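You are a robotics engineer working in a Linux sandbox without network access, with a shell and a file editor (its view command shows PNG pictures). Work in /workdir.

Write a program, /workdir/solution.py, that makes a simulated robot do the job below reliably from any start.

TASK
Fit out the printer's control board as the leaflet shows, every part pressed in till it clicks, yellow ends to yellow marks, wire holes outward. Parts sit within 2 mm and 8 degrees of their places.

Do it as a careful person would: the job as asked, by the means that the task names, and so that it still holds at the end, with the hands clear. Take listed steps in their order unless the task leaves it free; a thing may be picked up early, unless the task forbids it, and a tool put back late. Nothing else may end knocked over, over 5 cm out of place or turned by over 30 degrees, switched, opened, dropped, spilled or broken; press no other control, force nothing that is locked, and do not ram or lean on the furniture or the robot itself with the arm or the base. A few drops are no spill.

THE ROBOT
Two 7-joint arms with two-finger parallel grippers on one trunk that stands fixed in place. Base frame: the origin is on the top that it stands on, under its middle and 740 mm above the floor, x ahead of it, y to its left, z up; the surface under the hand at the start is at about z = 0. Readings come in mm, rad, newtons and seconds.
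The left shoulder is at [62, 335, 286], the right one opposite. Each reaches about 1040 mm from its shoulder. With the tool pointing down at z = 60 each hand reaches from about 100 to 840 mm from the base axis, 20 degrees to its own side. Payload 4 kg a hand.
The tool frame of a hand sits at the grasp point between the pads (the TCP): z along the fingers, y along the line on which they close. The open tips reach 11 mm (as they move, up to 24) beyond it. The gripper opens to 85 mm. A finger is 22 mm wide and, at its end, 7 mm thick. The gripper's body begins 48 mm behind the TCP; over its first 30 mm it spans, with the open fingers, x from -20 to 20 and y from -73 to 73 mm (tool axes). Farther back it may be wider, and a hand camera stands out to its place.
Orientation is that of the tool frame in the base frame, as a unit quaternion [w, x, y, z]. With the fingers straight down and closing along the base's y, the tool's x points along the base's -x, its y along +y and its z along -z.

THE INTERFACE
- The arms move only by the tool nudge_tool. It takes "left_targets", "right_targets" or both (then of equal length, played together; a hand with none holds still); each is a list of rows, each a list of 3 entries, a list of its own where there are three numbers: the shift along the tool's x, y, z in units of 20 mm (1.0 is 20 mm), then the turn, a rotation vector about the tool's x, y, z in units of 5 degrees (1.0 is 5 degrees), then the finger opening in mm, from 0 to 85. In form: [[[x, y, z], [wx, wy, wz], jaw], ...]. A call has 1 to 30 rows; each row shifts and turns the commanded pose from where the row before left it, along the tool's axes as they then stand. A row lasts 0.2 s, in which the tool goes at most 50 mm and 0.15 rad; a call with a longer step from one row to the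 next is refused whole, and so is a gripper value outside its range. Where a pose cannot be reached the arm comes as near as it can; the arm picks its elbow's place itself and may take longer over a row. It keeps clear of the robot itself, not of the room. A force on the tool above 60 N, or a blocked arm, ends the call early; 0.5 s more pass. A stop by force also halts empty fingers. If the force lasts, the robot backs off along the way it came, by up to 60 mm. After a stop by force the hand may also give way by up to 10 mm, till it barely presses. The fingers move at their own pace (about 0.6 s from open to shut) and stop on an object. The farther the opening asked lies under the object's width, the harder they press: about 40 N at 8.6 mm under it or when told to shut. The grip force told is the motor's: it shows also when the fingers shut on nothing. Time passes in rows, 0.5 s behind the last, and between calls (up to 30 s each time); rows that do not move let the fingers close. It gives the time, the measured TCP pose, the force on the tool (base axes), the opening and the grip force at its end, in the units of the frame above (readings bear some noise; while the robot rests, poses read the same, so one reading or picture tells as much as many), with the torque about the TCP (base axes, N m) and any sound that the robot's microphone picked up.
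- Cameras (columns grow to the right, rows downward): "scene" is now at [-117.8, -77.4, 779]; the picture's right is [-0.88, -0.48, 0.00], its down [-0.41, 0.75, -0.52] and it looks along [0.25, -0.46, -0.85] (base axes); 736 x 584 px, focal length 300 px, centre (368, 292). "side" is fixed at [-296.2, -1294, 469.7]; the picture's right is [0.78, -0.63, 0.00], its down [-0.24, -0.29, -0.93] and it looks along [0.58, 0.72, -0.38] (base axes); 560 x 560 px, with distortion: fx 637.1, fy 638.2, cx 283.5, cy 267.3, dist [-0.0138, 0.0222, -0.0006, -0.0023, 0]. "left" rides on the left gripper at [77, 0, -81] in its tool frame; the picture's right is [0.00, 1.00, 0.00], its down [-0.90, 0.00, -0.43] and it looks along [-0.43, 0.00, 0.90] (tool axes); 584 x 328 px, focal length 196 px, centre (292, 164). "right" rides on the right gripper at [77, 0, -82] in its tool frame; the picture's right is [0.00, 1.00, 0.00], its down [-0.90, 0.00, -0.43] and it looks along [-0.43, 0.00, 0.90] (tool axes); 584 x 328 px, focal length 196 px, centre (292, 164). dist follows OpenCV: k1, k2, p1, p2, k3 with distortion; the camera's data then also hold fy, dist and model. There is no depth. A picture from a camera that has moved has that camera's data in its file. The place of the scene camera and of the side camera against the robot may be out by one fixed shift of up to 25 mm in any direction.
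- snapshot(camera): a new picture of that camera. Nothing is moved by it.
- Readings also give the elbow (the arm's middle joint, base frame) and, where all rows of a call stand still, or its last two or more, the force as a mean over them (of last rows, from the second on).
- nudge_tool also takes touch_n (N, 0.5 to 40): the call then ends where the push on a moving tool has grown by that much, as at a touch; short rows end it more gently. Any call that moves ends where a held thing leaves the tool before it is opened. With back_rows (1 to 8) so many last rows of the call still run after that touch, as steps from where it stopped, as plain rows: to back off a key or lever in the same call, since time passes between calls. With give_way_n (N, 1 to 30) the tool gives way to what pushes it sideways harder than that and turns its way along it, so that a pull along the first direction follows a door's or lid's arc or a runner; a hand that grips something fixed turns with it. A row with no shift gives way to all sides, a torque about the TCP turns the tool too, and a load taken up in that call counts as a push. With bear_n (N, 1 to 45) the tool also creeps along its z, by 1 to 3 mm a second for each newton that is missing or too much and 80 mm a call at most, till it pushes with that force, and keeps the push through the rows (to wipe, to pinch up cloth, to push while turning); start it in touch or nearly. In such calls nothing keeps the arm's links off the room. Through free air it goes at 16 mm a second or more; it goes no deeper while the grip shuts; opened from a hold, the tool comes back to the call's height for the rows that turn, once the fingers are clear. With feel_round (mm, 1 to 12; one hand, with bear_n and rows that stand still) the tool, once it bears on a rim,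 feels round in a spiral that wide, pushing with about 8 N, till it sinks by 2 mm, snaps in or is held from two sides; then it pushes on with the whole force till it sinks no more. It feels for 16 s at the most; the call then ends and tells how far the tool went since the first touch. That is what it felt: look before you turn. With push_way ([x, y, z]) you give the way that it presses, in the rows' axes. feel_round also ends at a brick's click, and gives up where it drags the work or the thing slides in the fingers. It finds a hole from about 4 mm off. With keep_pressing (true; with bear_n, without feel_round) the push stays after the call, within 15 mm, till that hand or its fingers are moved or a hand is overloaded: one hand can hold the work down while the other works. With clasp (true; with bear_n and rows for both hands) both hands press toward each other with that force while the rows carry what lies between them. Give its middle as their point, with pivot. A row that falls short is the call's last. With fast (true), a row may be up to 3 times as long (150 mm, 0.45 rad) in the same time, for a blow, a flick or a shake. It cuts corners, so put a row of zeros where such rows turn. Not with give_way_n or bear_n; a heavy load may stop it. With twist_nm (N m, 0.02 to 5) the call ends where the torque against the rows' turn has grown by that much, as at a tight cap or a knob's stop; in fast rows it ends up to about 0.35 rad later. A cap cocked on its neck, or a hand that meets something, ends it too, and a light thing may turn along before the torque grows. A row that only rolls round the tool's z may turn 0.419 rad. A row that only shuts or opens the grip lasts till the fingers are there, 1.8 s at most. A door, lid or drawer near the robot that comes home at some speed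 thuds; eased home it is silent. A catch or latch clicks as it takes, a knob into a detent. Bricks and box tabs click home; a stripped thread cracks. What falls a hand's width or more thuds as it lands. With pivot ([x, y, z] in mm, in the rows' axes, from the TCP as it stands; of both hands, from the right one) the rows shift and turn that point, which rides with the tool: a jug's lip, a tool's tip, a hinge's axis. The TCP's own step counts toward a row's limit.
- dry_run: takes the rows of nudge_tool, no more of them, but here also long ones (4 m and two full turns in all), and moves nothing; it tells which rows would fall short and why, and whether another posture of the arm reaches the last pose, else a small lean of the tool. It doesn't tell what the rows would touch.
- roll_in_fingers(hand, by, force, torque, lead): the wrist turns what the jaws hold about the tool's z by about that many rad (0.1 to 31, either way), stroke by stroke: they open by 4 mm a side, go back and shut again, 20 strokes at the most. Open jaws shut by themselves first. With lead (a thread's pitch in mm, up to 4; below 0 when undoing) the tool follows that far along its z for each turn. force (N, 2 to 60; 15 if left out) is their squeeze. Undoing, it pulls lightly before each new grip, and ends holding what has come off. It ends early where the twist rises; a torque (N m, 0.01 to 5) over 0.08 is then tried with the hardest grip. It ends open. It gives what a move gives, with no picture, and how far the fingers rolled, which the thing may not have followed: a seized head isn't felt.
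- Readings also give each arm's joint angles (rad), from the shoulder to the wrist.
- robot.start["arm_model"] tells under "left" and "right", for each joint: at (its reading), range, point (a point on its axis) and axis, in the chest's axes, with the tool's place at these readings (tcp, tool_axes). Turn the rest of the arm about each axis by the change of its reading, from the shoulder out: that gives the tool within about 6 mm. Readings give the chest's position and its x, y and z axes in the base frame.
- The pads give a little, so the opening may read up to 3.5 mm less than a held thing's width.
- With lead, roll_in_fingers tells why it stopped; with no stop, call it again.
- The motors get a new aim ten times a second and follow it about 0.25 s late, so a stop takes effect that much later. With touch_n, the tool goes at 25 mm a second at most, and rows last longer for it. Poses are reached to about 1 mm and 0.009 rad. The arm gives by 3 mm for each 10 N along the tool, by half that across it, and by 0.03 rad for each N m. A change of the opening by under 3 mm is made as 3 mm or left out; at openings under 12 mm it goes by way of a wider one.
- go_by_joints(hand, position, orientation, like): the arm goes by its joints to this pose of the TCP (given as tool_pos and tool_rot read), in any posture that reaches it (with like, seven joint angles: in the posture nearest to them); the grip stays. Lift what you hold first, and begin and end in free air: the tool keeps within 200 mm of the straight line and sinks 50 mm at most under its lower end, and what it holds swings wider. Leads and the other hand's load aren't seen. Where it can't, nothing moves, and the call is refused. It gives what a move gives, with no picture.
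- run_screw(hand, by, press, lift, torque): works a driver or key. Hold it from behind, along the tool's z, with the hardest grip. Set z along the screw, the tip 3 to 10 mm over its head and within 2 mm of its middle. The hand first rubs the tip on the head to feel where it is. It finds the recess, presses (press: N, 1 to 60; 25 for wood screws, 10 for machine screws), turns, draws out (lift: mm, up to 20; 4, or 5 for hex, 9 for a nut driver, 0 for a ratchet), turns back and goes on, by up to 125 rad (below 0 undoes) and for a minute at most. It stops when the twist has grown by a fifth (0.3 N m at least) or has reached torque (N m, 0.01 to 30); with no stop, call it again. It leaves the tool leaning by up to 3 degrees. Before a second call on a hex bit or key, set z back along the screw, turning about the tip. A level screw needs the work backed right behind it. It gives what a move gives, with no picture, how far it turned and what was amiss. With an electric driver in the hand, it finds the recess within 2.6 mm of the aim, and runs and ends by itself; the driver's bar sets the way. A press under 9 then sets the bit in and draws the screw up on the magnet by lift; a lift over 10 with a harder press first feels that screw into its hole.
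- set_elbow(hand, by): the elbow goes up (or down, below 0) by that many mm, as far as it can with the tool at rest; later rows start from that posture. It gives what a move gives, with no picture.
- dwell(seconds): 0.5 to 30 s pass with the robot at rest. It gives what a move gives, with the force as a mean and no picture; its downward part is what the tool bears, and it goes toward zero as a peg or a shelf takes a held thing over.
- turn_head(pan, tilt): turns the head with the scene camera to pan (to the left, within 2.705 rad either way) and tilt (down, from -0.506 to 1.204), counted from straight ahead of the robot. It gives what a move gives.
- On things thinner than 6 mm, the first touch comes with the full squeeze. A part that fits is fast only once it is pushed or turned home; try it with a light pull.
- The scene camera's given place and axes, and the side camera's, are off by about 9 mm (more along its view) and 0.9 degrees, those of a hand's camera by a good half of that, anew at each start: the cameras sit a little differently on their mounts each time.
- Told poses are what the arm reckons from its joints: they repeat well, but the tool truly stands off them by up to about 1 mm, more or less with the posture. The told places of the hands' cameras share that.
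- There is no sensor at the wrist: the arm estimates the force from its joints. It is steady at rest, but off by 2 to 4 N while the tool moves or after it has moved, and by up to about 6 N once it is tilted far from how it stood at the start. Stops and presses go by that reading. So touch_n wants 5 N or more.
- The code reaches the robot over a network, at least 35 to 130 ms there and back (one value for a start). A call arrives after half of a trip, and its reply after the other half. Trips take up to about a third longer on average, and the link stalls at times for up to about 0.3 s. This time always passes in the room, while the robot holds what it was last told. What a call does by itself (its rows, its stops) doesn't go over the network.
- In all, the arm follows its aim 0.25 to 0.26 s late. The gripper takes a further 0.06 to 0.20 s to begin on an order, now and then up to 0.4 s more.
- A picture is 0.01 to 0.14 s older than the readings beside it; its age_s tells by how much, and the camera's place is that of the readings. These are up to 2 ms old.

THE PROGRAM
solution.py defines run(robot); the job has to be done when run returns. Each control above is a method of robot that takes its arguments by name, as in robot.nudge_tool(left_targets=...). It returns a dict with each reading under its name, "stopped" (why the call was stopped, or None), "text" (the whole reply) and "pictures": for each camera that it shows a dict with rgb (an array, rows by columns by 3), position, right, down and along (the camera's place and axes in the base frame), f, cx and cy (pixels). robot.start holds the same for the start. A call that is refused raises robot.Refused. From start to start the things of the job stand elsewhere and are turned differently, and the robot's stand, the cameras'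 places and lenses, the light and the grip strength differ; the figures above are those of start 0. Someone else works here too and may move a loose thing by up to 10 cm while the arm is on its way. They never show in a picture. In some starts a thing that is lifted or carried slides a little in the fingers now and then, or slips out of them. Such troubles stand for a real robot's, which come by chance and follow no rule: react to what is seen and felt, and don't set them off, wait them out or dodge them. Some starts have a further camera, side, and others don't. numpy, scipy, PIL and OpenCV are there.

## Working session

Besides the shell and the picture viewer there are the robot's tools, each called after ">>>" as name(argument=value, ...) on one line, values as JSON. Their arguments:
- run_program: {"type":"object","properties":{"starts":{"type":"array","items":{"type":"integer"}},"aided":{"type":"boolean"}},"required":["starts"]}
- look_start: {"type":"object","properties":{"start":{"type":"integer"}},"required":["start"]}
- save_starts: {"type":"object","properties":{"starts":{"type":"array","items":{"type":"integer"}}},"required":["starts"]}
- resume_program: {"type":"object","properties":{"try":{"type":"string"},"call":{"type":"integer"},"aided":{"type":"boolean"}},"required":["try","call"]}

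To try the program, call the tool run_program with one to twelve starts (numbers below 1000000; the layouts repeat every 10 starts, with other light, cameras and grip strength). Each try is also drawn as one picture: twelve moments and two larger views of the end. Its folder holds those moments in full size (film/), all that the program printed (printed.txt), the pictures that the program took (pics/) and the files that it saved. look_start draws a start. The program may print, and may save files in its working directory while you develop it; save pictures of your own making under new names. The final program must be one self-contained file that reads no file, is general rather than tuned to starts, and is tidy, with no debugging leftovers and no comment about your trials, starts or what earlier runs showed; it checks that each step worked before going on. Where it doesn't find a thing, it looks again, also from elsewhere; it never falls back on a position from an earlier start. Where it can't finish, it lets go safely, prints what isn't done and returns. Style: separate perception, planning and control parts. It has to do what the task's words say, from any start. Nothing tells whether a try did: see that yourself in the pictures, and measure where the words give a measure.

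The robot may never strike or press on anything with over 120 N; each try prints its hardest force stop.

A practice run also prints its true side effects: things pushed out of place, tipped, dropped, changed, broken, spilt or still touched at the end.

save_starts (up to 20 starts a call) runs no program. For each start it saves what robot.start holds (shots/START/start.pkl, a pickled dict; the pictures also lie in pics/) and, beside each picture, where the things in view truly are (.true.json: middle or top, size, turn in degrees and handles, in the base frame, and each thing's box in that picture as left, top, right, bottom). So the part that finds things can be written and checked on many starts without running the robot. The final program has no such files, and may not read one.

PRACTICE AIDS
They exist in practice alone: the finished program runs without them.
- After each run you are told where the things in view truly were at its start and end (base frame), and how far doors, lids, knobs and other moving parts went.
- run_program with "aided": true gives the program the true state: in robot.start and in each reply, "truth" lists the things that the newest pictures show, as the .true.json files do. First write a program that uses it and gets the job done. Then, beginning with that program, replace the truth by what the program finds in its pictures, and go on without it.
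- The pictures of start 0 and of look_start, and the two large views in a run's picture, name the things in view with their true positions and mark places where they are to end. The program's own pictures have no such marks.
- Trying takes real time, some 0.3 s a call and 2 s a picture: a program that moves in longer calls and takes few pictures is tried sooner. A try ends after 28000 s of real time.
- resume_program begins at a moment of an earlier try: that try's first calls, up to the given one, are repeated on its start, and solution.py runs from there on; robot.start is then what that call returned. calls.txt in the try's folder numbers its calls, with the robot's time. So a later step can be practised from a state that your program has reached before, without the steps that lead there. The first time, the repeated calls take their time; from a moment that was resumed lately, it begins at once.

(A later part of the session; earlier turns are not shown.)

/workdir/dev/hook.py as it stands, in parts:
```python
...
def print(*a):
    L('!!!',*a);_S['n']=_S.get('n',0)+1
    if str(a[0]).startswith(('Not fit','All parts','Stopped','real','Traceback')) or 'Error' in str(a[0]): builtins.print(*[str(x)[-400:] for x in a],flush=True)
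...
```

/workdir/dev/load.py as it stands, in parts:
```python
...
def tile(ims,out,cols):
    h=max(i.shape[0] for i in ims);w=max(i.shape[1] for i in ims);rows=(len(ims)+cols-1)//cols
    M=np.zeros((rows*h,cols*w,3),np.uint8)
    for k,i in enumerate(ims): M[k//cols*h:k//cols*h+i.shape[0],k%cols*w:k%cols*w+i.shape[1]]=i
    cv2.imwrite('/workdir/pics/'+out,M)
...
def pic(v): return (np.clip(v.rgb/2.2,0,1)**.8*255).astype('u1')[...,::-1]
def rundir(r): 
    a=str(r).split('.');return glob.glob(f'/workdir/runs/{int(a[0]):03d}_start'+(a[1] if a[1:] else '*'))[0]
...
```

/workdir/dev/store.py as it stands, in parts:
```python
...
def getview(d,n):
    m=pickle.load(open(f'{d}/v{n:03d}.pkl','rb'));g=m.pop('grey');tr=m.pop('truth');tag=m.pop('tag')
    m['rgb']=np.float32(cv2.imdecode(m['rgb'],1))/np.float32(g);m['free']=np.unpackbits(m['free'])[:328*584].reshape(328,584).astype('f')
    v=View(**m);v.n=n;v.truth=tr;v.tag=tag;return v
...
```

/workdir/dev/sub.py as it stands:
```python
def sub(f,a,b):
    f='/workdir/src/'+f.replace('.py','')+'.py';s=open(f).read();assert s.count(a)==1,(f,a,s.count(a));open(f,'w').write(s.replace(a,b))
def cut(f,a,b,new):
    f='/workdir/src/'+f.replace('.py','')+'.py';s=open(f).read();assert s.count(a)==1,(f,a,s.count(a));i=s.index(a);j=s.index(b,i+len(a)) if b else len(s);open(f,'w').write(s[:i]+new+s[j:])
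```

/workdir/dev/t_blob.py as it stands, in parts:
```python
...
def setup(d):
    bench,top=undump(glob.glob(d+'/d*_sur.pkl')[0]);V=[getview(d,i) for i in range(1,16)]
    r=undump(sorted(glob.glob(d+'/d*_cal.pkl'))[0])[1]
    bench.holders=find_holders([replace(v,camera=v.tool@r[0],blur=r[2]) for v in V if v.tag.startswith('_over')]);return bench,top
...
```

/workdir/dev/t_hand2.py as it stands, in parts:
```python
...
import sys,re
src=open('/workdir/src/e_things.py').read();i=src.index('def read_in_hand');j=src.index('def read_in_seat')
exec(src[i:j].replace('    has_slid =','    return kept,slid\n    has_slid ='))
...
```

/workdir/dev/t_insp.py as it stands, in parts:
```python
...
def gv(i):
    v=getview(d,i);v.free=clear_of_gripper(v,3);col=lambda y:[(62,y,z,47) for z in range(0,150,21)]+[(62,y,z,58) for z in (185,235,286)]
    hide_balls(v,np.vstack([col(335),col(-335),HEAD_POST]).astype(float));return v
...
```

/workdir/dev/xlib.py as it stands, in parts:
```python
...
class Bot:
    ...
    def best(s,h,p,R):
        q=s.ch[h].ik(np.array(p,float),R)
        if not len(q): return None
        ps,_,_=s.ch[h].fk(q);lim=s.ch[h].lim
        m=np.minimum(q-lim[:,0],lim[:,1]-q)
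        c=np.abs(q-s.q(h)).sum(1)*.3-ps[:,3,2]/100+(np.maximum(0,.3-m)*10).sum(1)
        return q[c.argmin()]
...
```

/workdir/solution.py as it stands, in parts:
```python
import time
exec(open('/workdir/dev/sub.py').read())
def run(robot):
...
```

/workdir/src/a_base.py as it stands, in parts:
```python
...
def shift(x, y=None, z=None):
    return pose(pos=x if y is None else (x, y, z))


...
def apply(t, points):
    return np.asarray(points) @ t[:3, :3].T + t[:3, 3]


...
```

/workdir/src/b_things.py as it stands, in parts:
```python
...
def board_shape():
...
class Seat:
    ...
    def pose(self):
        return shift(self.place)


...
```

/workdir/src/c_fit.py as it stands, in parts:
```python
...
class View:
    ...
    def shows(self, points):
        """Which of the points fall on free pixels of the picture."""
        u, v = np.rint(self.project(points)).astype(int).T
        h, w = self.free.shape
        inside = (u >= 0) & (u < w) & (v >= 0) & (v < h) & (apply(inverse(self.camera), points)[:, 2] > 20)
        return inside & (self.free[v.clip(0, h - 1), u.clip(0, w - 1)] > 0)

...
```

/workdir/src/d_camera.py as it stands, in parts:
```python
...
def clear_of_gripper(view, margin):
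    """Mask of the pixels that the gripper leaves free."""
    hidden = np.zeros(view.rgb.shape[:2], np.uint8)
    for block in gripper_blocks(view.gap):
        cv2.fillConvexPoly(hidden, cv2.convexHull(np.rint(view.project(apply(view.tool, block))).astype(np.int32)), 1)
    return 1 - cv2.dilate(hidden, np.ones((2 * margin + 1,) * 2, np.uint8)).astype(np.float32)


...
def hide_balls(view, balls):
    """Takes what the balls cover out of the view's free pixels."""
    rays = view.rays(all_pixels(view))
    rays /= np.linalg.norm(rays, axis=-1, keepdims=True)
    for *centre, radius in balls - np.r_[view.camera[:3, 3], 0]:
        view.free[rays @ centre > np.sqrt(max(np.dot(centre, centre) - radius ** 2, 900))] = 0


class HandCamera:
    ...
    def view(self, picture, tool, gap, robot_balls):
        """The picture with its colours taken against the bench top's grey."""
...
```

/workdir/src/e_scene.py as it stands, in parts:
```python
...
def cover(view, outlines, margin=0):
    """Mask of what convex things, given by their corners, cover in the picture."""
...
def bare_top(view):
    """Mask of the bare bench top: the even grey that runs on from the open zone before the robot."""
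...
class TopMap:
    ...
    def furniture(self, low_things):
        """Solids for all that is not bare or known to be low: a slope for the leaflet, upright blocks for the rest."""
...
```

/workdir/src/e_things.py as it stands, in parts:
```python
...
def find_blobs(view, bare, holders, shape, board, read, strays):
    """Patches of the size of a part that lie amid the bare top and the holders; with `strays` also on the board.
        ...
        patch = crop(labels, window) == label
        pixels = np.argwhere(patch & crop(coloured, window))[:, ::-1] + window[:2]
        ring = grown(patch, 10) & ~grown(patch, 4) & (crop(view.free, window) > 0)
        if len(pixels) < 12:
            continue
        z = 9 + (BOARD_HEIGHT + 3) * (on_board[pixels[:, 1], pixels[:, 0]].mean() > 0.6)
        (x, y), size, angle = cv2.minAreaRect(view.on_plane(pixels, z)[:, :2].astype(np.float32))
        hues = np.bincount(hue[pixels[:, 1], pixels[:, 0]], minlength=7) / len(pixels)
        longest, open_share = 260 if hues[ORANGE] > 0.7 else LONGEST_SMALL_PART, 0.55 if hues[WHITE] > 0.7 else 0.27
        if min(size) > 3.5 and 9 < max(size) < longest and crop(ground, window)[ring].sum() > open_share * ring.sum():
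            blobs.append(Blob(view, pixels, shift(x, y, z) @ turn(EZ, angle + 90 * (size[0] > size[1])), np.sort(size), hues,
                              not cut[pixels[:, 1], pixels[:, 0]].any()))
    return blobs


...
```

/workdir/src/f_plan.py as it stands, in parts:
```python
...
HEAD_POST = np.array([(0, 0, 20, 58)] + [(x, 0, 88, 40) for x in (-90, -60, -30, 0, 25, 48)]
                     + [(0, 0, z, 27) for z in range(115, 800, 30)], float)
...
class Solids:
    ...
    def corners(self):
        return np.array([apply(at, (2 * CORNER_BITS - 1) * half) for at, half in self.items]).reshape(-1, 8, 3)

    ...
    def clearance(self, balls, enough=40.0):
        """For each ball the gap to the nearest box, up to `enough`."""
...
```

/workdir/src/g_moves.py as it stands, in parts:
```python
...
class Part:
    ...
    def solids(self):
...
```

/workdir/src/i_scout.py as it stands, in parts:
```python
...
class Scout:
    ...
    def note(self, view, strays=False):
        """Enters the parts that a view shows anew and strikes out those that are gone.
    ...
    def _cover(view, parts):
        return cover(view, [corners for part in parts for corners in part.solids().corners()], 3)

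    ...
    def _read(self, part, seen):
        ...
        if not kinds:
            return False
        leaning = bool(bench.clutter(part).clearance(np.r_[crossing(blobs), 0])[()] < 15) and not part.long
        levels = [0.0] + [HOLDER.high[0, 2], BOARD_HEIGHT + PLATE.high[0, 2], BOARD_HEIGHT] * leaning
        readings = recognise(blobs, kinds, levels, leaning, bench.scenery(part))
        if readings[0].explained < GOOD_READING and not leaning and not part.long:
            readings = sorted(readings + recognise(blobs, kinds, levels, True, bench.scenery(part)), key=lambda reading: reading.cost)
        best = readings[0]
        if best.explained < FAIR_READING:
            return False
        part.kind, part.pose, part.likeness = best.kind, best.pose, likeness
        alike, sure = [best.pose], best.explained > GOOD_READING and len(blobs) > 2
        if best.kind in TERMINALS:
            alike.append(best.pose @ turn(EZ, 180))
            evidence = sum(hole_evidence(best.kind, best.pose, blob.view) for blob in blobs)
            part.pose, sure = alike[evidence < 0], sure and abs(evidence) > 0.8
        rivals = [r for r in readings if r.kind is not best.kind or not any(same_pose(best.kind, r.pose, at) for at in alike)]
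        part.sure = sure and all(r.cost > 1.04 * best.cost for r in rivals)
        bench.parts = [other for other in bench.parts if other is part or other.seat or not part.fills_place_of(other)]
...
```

View /workdir/pics/m.png

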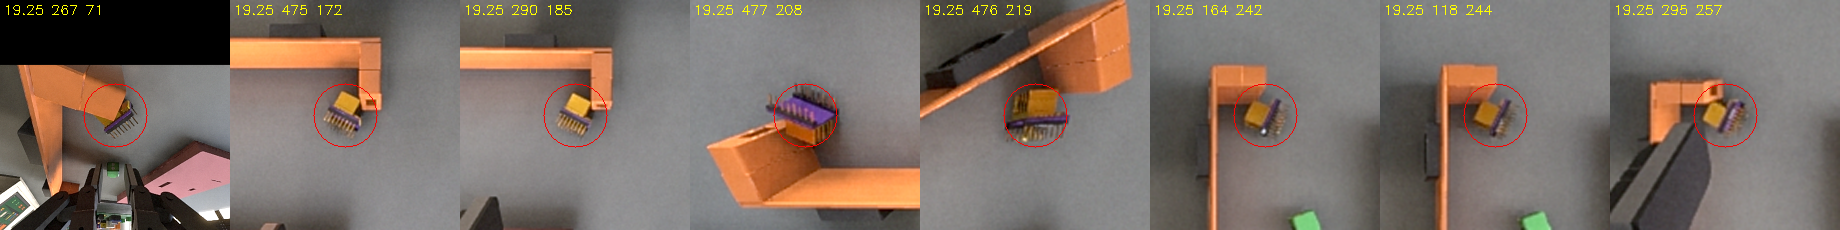

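```bash
cd /workdir/dev; cat >> t_insp.py <<'EOF'
ims=[]
for i in V:
    v=gv(i);B=S.note(v);im=np.ascontiguousarray(pic(v));im[(B[0].view if B else v).free==0]//=2;im=cv2.resize(im,None,fx=1.5,fy=1.5,interpolation=cv2.INTER_CUBIC)
    for b in B: cv2.polylines(im,[(cv2.convexHull(b.pixels.astype(np.int32))*1.5).astype(np.int32)],True,(255,0,255),1)
    ims.append(im)
tile(ims,os.environ.get('OUT','m.png'),2)
EOF
python3 t_insp.py 19.25 295,-862 [475,476,477] & OUT=m2.png python3 t_insp.py 19.29 50,-260 [239,240,241] >/dev/null; wait
```

```text
[('extruder driver', array([ 295., -862.,    7.])), ('fan bridge', array([ 320., -797.,   16.]))]
  parts [('unread p', array([ 315., -783.,    9.]), array([ 64., 206.]), False, 'fan bri')]
[('fan bri', array([ 320.5, -796.7,   15.6]), array([ 1., -0.,  0.]), 0.72, 47329), ('fan bri', array([ 318.6, -797.2,   15.3]), array([0.1, 0. , 1. ]), 0.13, 88055), ('fan bri', array([ 317.8, -796.5,   13.3]), array([ 1. , -0. ,  0.2]), 0.11, 105655)]
True fan bridge [ 320.55 -796.72   15.63] True
  parts [('fan brid', array([ 321., -797.,   16.]), array([ 64., 206.]), True, 'fan bri'), ('unread p', array([ 302., -864.,    9.]), array([23., 37.]), False, 'wide te')]
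[('extrude', array([ 294.9, -862. ,    7.2]), array([ 0. ,  1. , -0.2]), 0.61, 2428), ('extrude', array([ 296. , -859. ,    8.3]), array([-0.2, -1. , -0.2]), 0.5, 3057), ('extrude', array([ 296.2, -859.6,    7.2]), array([ 0.2, -1. , -0.2]), 0.48, 3124)]
[('wide te', array([ 317. , -866.1,   12.3]), array([-0.1,  1. , -0.1]), 0.62, 174), ('wide te', array([ 320., -863.,   13.]), array([0. , 1. , 0.2]), 0.61, 176), ('wide te', array([ 314.8, -864.1,   11.2]), array([ 0., -1., -0.]), 0.57, 182)]
True extruder driver [ 294.9  -861.98    7.2 ] True
  parts [('fan brid', array([ 321., -797.,   16.]), array([ 64., 206.]), True, 'fan bri'), ('extruder', array([ 295., -862.,    7.]), array([23., 37.]), True, 'wide te'), ('wide ter', array([ 317., -866.,   12.]), array([ 6., 10.]), False, 'wide te')]
```

View /workdir/pics/m2.png

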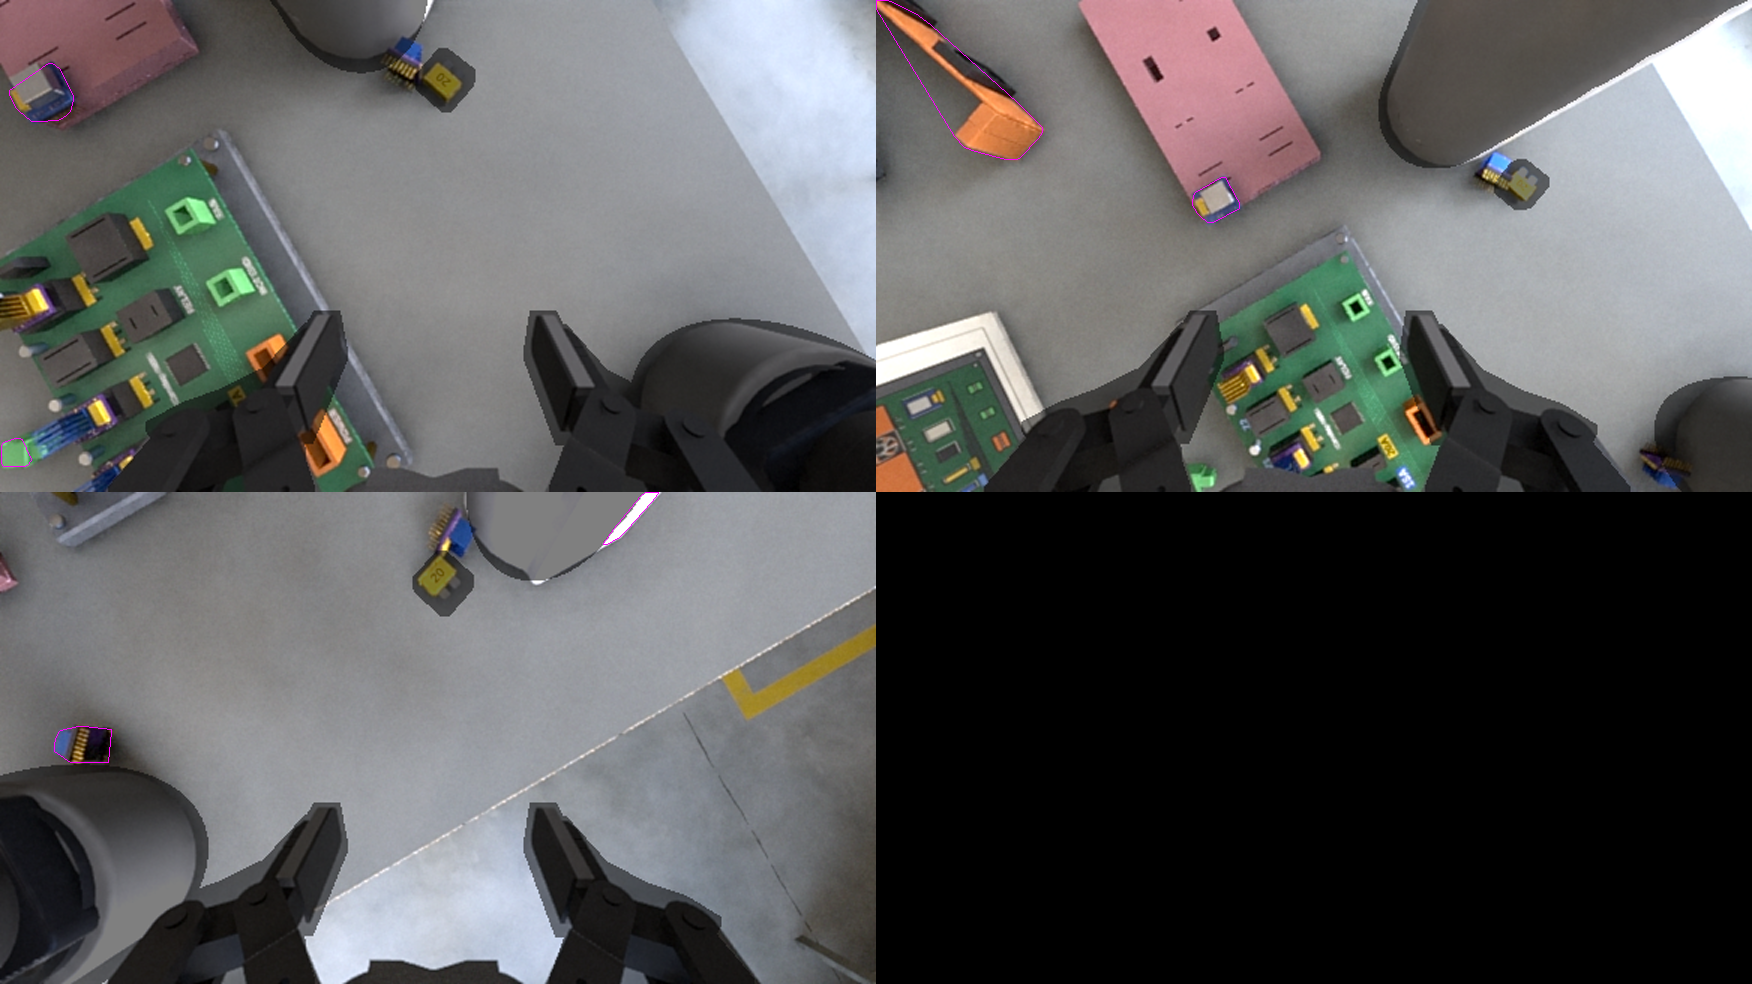

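```bash
cd /workdir/dev; sed -n 150,198p ../src/b_things.py; sed -n 1,60p ../src/f_plan.py | grep -n "def of" -A12; cat > /tmp/t.py <<'EOF'
import sys;sys.path.insert(0,'/workdir/dev')
from t_blob import *
d=rundir('19.29');bench,top=setup(d)
v=getview(d,241);v.free=clear_of_gripper(v,3);col=lambda y:[(62,y,z,47) for z in range(0,150,21)]+[(62,y,z,58) for z in (185,235,286)]
hide_balls(v,np.vstack([col(335),col(-335),HEAD_POST]).astype(float))
read=cover(v,apply(shift(43.5,-253.4,2.5),(10,10,3)*(2*CORNER_BITS-1))[None],3)
bare=bare_top(v);print(bare[10:70,270:330].mean())
for b in find_blobs(v,bare,bench.holders,bench.board_shape(),bench.board,read,False): print(b.pose[:3,3],b.size,b.hues,bench.furniture.clearance(np.r_[b.pose[:3,3],0]))
EOF
python3 /tmp/t.py
```

```text
    return Kind(name, fuse_shape(colour), colour, handles('x', 9.4, 2.15, 0, 13) + handles('y', 9.25, 2.5, 0, 13), 6.5, True)


def terminal_kind(name, colour, poles):
    return Kind(name, terminal_shape(colour, poles), colour, handles('xy', 6.8, 2.54 * poles + 1.05, 0, 14), 8)


STEPPER = driver_kind('stepper driver', 'navy')
EXTRUDER = driver_kind('extruder driver', 'gold')
FUSE_20, FUSE_15, FUSE_10 = fuse_kind('20 A fuse', 'yellow'), fuse_kind('15 A fuse', 'blue'), fuse_kind('10 A fuse', 'red')
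RELAY = Kind('relay', relay_shape(), 'white', handles('xy', 9.5, 7.8, 0, 16), 6, True)
RADIO = Kind('radio module', radio_shape(), 'navy', handles('xy', 8.5, 8, 4.2, 10.2, x=2.3) + handles('xy', 12.85, 12.2, 0, 4.2), 6)
NARROW = terminal_kind('narrow terminal block', 'green', 2)
WIDE = terminal_kind('wide terminal block', 'orange', 4)
BRIDGE = Kind('fan bridge', bridge_shape(), 'orange',
              handles('x', 16, 14, 28.2, 31.1) + handles('y', 16, 6, 0, 28, y=82.2) + handles('y', 16, 6, 0, 28, y=-82.2), 9, True)
TERMINALS = (NARROW, WIDE)
KINDS = (STEPPER, EXTRUDER, FUSE_20, FUSE_15, FUSE_10, RELAY, RADIO, NARROW, WIDE, BRIDGE)


@dataclass(eq=False)
class Seat:
    """A place on the board, and the step of the leaflet that fills it."""
    step: int
    label: str
    kind: Kind
    place: tuple

    @property
    def pose(self):
        return shift(self.place)


@functools.lru_cache(maxsize=8)
def board_with(seats):
    """The board's shape with the parts of these seats in them."""
    return Shape(BOARD.boxes + [replace(box, x=box.x + x, y=box.y + y, z0=box.z0 + z, z1=box.z1 + z, group=box.group + seat.label)
                                for seat in seats for x, y, z in [seat.place] for box in seat.kind.body.boxes])


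def leaflet_seats():
    seats = [Seat(2, label, STEPPER, (35.9, y, 8.5)) for label, y in (('X', 60), ('Y', 30), ('Z1', 0), ('Z2', -30))]
    seats += [Seat(2, 'E', EXTRUDER, (35.9, -60, 8.5))]
    seats += [Seat(3, label, kind, (-4.1, y, 8.9))
              for label, kind, y in (('20A', FUSE_20, 30), ('15A', FUSE_15, 54), ('10A', FUSE_10, 78))]
    seats += [Seat(4, 'RELAY', RELAY, (-6, -30, 8)), Seat(5, 'RADIO', RADIO, (-4.1, -70, 8.5))]
    seats += [Seat(6, label, kind, (-48, y, 10))
              for label, kind, y in (('FAN', NARROW, -62), ('HOT END', NARROW, -22), ('BED', WIDE, 22), ('POWER', WIDE, 66))]
    return seats + [Seat(7, 'FANS', BRIDGE, (35.9, 0, 0))]
57:    def of(shape, at):
58-        return Solids((at @ shift((low + high) / 2), (high - low) / 2)
59-                      for low, high in zip(shape.low, shape.high) if min(high - low) > 0.8)
60-
0.21944444444444444
[  19.86 -363.5     9.  ] [ 6.78 43.88] [0. 0. 0. 0. 0. 0. 1.] 40.0
[ 62.83 -27.84   9.  ] [20.51 32.46] [0.01 0.43 0.09 0.   0.3  0.17 0.  ] 40.0
```

View /workdir/pics/m.png

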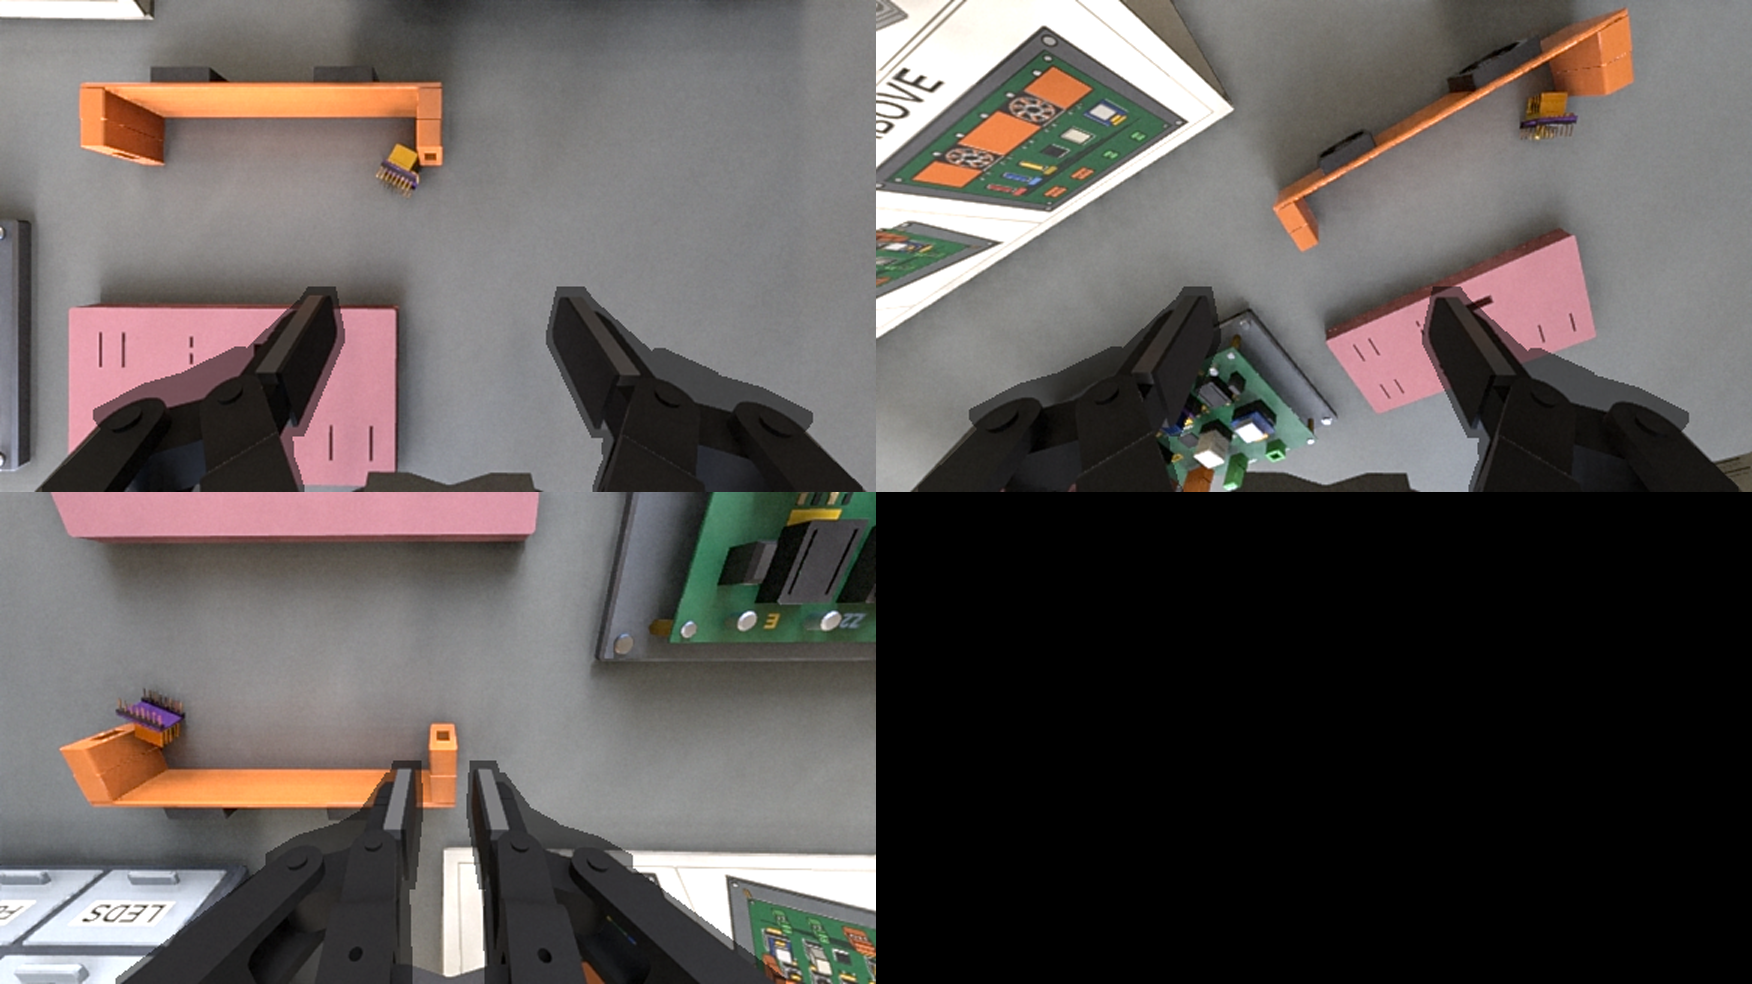

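```bash
cd /workdir; grep -n "def bridge_shape" -A14 src/b_things.py; grep -n "class Kind" -A45 src/b_things.py
```

```text
46:def bridge_shape():
47-    boxes = [Box('orange', 0, 0, 32, 176.4, 28.2, 31.1, bevel=0.4)]
48-    for side in (-1, 1):
49-        boxes += [Box('orange', 0, side * 82.2, 32, 12, 0, 28.2, group=f'leg{side}'),
50-                  Box('black', 0, side * 40, 30, 30, 31.1, 39, group=f'fan{side}'), mark('any', 0, side * 40, 26, 26, 39)]
51-    return Shape(boxes)
52-
53-
54-def board_shape():
55-    boxes = [Box('pcb', 0.2, 0, 123.5, 191.4, -1.6, 0), Box('any', -6.4, 0, 19, 19, 0, 1), mark('any', 8, 0, 6, 32, 0)]
56-    for y in (-60, -30, 0, 30, 60):
57-        boxes += [Box('black', 35.6, y, 23.2, 17.9, 0, 8.5, group=f'driver{y}'), mark('yellow', 21.5, y, 4.3, 16.1, 0, str(y)),
58-                  mark('any', 16.5, y, 3.6, 18, 0), mark('any', 52, y, 7, 10, 0), Box('any', 55, y - 15, 7, 7, 0, 7)]
59-        boxes += [mark('hole', 35.9, y + side, 18.5, 0.95, 8.5) for side in (-6.35, 6.35)]
60-    boxes += [Box('black', -4.1, -70, 23.8, 26.9, 0, 8.5, group='radio'), mark('yellow', -18.5, -70, 4.3, 16, 0)]
100:class Kind:
101-    """A sort of part. Its frame is that of its seat on the board; `travel` is how far it goes into it."""
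102-    name: str
103-    shape: Shape
104-    colour: str
105-    handles: list
106-    travel: float
107-    reversible: bool = False
108-
109-    def __post_init__(self):
110-        shape = self.shape
111-        self.body = Shape([box for box in shape.boxes if box.z1 > 0])
112-        self.middle, self.pale = shape.outline.mean(0), self.colour == 'white'
113-        volumes = np.prod(shape.high - shape.low, axis=1)
114-        self.weight_at = volumes @ (shape.low + shape.high) / 2 / volumes.sum()
115-        points = np.vstack([corners if hull is None else hull for corners, hull, volume
116-                            in zip(shape.corners, shape.hulls, volumes) if volume > 1.5])
117-        self.hull = points[ConvexHull(points).vertices]
118-        self.rests, self.steady_rests = [], []
119-        for down in np.unique(ConvexHull(self.hull).equations[:, :3].round(3), axis=0):
120-            rest = self.set_down(pose(Rotation.align_vectors([-EZ], [down])[0].as_matrix()))
121-            steadiness = self._tipping_angle(rest)
122-            if steadiness > 6 and all(rest[2, :3] @ other[2, :3] < 0.996 for other in self.rests):
123-                self.rests.append(rest)
124-                self.steady_rests += [rest] * (steadiness > 20)
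125-
126-    def _tipping_angle(self, rest):
127-        points, weight = apply(rest, self.hull), apply(rest, self.weight_at)
128-        foot = cv2.convexHull(points[points[:, 2] < 0.1, :2].astype(np.float32))
129-        return float(np.degrees(np.arctan2(cv2.pointPolygonTest(foot, weight[:2].tolist(), True), weight[2])))
130-
131-    def set_down(self, at):
132-        """The pose moved so that the part's middle is over the origin and it touches z = 0."""
133-        at = pose(at[:3, :3])
134-        x, y, _ = apply(at, self.middle)
135-        return shift(-x, -y, -apply(at, self.hull)[:, 2].min()) @ at
136-
137-    def balls(self):
138-        """The part as a few balls, in its own frame."""
139-        half = self.shape.outline[-1] - self.middle
140-        count = int(np.ceil(half[1] / 16))
141-        ys = (2 * np.arange(count) + 1 - count) * half[1] / count
142-        return np.array([(*(self.middle + y * EY), np.linalg.norm(half / (1, count, 1))) for y in ys])
143-
144-
145-def driver_kind(name, colour):
```

```bash
cd /workdir; grep -n "def corners" -A4 src/f_plan.py; cat > /tmp/e.py <<'EOF'
exec(open('/workdir/dev/sub.py').read())
sub('e_things',"0.55 if hues[WHITE] > 0.7 else 0.27","0.55 if hues[WHITE] > 0.7 else 0.1")
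sub('i_scout',"""        if best.explained < FAIR_READING:
            return False
""","""        in_sight = np.mean([blob.view.shows(apply(best.pose, best.kind.hull)).mean() for blob in blobs])
        if best.explained < FAIR_READING or in_sight < 0.35:
            return False
""")
sub('i_scout',"for corners in part.solids().corners()], 3)","for corners in part.solids().corners(1.5 * part.long)], 3)")
EOF
python3 /tmp/e.py
```

```text
61:    def corners(self):
62-        return np.array([apply(at, (2 * CORNER_BITS - 1) * half) for at, half in self.items]).reshape(-1, 8, 3)
63-
64-    def near(self, point, distance):
65-        if not self.items:
```

```bash
cd /workdir; cat > /tmp/e.py <<'EOF'
exec(open('/workdir/dev/sub.py').read())
sub('f_plan',"""    def corners(self):
        return np.array([apply(at, (2 * CORNER_BITS - 1) * half)""","""    def corners(self, margin=0.0):
        return np.array([apply(at, (2 * CORNER_BITS - 1) * (half + margin))""")
EOF
python3 /tmp/e.py; cd dev; (python3 t_insp.py 19.25 295,-862 [475,476,477]; OUT=m2.png python3 t_insp.py 19.29 50,-260 [239,240,241]) > /tmp/a.txt & time python3 t_blob.py '019_*' 6; wait; cat /tmp/a.txt
```

```text
20 15/15 ghosts [2, 2] views 10 
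      440,-240W:2@44 200,-480BB:1@89 240,-480BB:1@89
21 33/33 ghosts [1, 1] views 21 
      360,-920W:1@94 200,-600BR:1@267
22 80/83 ghosts [2, 10] views 43 
      160,-280BO:3@175 280,-320BB:2@199 440,-120W:1@169 40,-320W:1@193 240,-280BB:1@199 240,-200BW:1@265 200,-280BB:1@265
23 17/18 ghosts [2, 8] views 11 
      200,-280BB:2@168 0,-320W:1@88 240,-200BB:1@131 240,-160BB:1@131 240,-120BB:1@131 280,-280BB:1@209 280,-240BB:1@209
24 47/47 ghosts [5, 16] views 53 
      280,-200BB:3@372 240,-200BB:3@372 0,280W:2@212 200,-240BB:2@360 280,-240BB:2@372 280,-280BY:1@188 240,-120BY:1@194
25 53/60 ghosts [8, 2] views 60 extrud(290, -870)0/6
      0,-320W:3@277 120,-600W:2@67 360,-640W:2@104 160,-560BB:1@188 0,-360W:1@391 200,-480BW:1@439
26 17/17 ghosts [1, 3] views 11 
      160,-600BB:1@109 160,-640BB:1@109 160,-560BB:1@130 360,-640W:1@153
27 74/76 ghosts [5, 6] views 50 
      0,-320W:2@112 280,-240BB:2@405 280,-160BW:1@67 280,-280BY:1@148 280,-280BB:1@160 40,280W:1@172 200,-200BG:1@190
28 23/23 ghosts [1, 0] views 11 
      40,-320W:1@80
29 117/126 ghosts [14, 40] views 79 blade (40, -260)8/15
      200,-200BB:5@169 280,-200BB:4@169 280,-240BB:3@271 280,-280BB:3@394 0,-320W:2@76 200,-280BB:2@95 280,-160BB:2@169
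[476. 498.  41.  88.]
[('extruder driver', array([ 295., -862.,    7.])), ('fan bridge', array([ 320., -797.,   16.]))]
  parts [('unread p', array([ 315., -783.,    9.]), array([ 64., 206.]), False, 'fan bri')]
[('fan bri', array([ 320.5, -796.7,   15.6]), array([ 1., -0.,  0.]), 0.72, 47329), ('fan bri', array([ 318.6, -797.2,   15.3]), array([0.1, 0. , 1. ]), 0.13, 88055), ('fan bri', array([ 317.8, -796.5,   13.3]), array([ 1. , -0. ,  0.2]), 0.11, 105655)]
True fan bridge [ 320.55 -796.72   15.63] True
  parts [('fan brid', array([ 321., -797.,   16.]), array([ 64., 206.]), True, 'fan bri'), ('unread p', array([ 301., -864.,    9.]), array([23., 35.]), False, 'wide te')]
[('extrude', array([ 294.9, -861.9,    7.2]), array([ 0. ,  1. , -0.2]), 0.62, 1924), ('extrude', array([ 295.8, -860. ,    7.3]), array([ 0. , -1. , -0.2]), 0.49, 2435), ('extrude', array([ 296.3, -860.3,    9.7]), array([-1. , -0. , -0.1]), 0.45, 2595)]
True extruder driver [ 294.9  -861.92    7.2 ] True
  parts [('fan brid', array([ 321., -797.,   16.]), array([ 64., 206.]), True, 'fan bri'), ('extruder', array([ 295., -862.,    7.]), array([23., 35.]), True, 'wide te')]
[('stepper driver', array([  61., -268.,    7.])), ('blade fuse', array([  44., -252.,    3.]))]
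  parts [('unread p', array([  53., -257.,    9.]), array([23., 39.]), False, '20 A fu')]
[('20 A fu', array([  43.5, -253.4,    2.5]), array([-0. ,  1. ,  0.1]), 0.55, 5641), ('20 A fu', array([  49.9, -250.4,    5.8]), array([-0. , -1. , -0.1]), 0.61, 6612), ('extrude', array([  49.7, -255.5,    5.5]), array([-1. ,  0.1,  0.2]), 0.4, 7358)]
[('stepper', array([  61.4, -269.7,    7.5]), array([ 0. ,  1. , -0.2]), 0.46, 2135), ('stepper', array([  62.9, -272.8,    7.5]), array([ 0. , -1. , -0.2]), 0.39, 2303), ('stepper', array([  62.5, -267.4,   11.6]), array([ 0. , -1. , -0.3]), 0.35, 2965)]
[('stepper', array([  61.2, -269.4,    7.5]), array([-0. ,  1. , -0.2]), 0.44, 2189), ('stepper', array([  62. , -269.7,    8.8]), array([ 1. ,  0.2, -0.1]), 0.43, 2296), ('stepper', array([  62.8, -272.8,    7.5]), array([ 0. , -1. , -0.2]), 0.39, 2297)]
True 20 A fuse [  43.54 -253.39    2.49] True
  parts [('20 A fus', array([  44., -253.,    2.]), array([27., 43.]), True, '20 A fu'), ('unread p', array([  20., -364.,    9.]), array([ 7., 44.]), False, 'relay'), ('stepper ', array([  61., -270.,    8.]), array([17., 27.]), np.False_, 'stepper')]
[('stepper', array([  61.4, -269.7,    7.5]), array([ 0. ,  1. , -0.2]), 0.46, 2135), ('stepper', array([  62.9, -272.8,    7.5]), array([ 0. , -1. , -0.2]), 0.39, 2303), ('stepper', array([  62.5, -267.4,   11.6]), array([ 0. , -1. , -0.3]), 0.35, 2965)]
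[('stepper', array([  61.2, -269.4,    7.5]), array([-0. ,  1. , -0.2]), 0.44, 2189), ('stepper', array([  62. , -269.7,    8.8]), array([ 1. ,  0.2, -0.1]), 0.43, 2296), ('stepper', array([  62.8, -272.8,    7.5]), array([ 0. , -1. , -0.2]), 0.39, 2297)]
[('stepper', array([  61.4, -269.7,    7.5]), array([ 0. ,  1. , -0.2]), 0.46, 2135), ('stepper', array([  62.9, -272.8,    7.5]), array([ 0. , -1. , -0.2]), 0.39, 2303), ('stepper', array([  62.5, -267.4,   11.6]), array([ 0. , -1. , -0.3]), 0.35, 2965)]
[('stepper', array([  61.2, -269.4,    7.5]), array([-0. ,  1. , -0.2]), 0.44, 2189), ('stepper', array([  62. , -269.7,    8.8]), array([ 1. ,  0.2, -0.1]), 0.43, 2296), ('stepper', array([  62.8, -272.8,    7.5]), array([ 0. , -1. , -0.2]), 0.39, 2297)]
True stepper driver [  61.38 -269.65    7.53] False
  parts [('20 A fus', array([  44., -253.,    2.]), array([27., 43.]), True, '20 A fu'), ('unread p', array([  20., -364.,    9.]), array([ 7., 44.]), False, 'relay'), ('stepper ', array([  61., -270.,    8.]), array([17., 27.]), True, 'stepper')]
real	3m57.103s
user	4m33.733s
sys	0m13.942s
```

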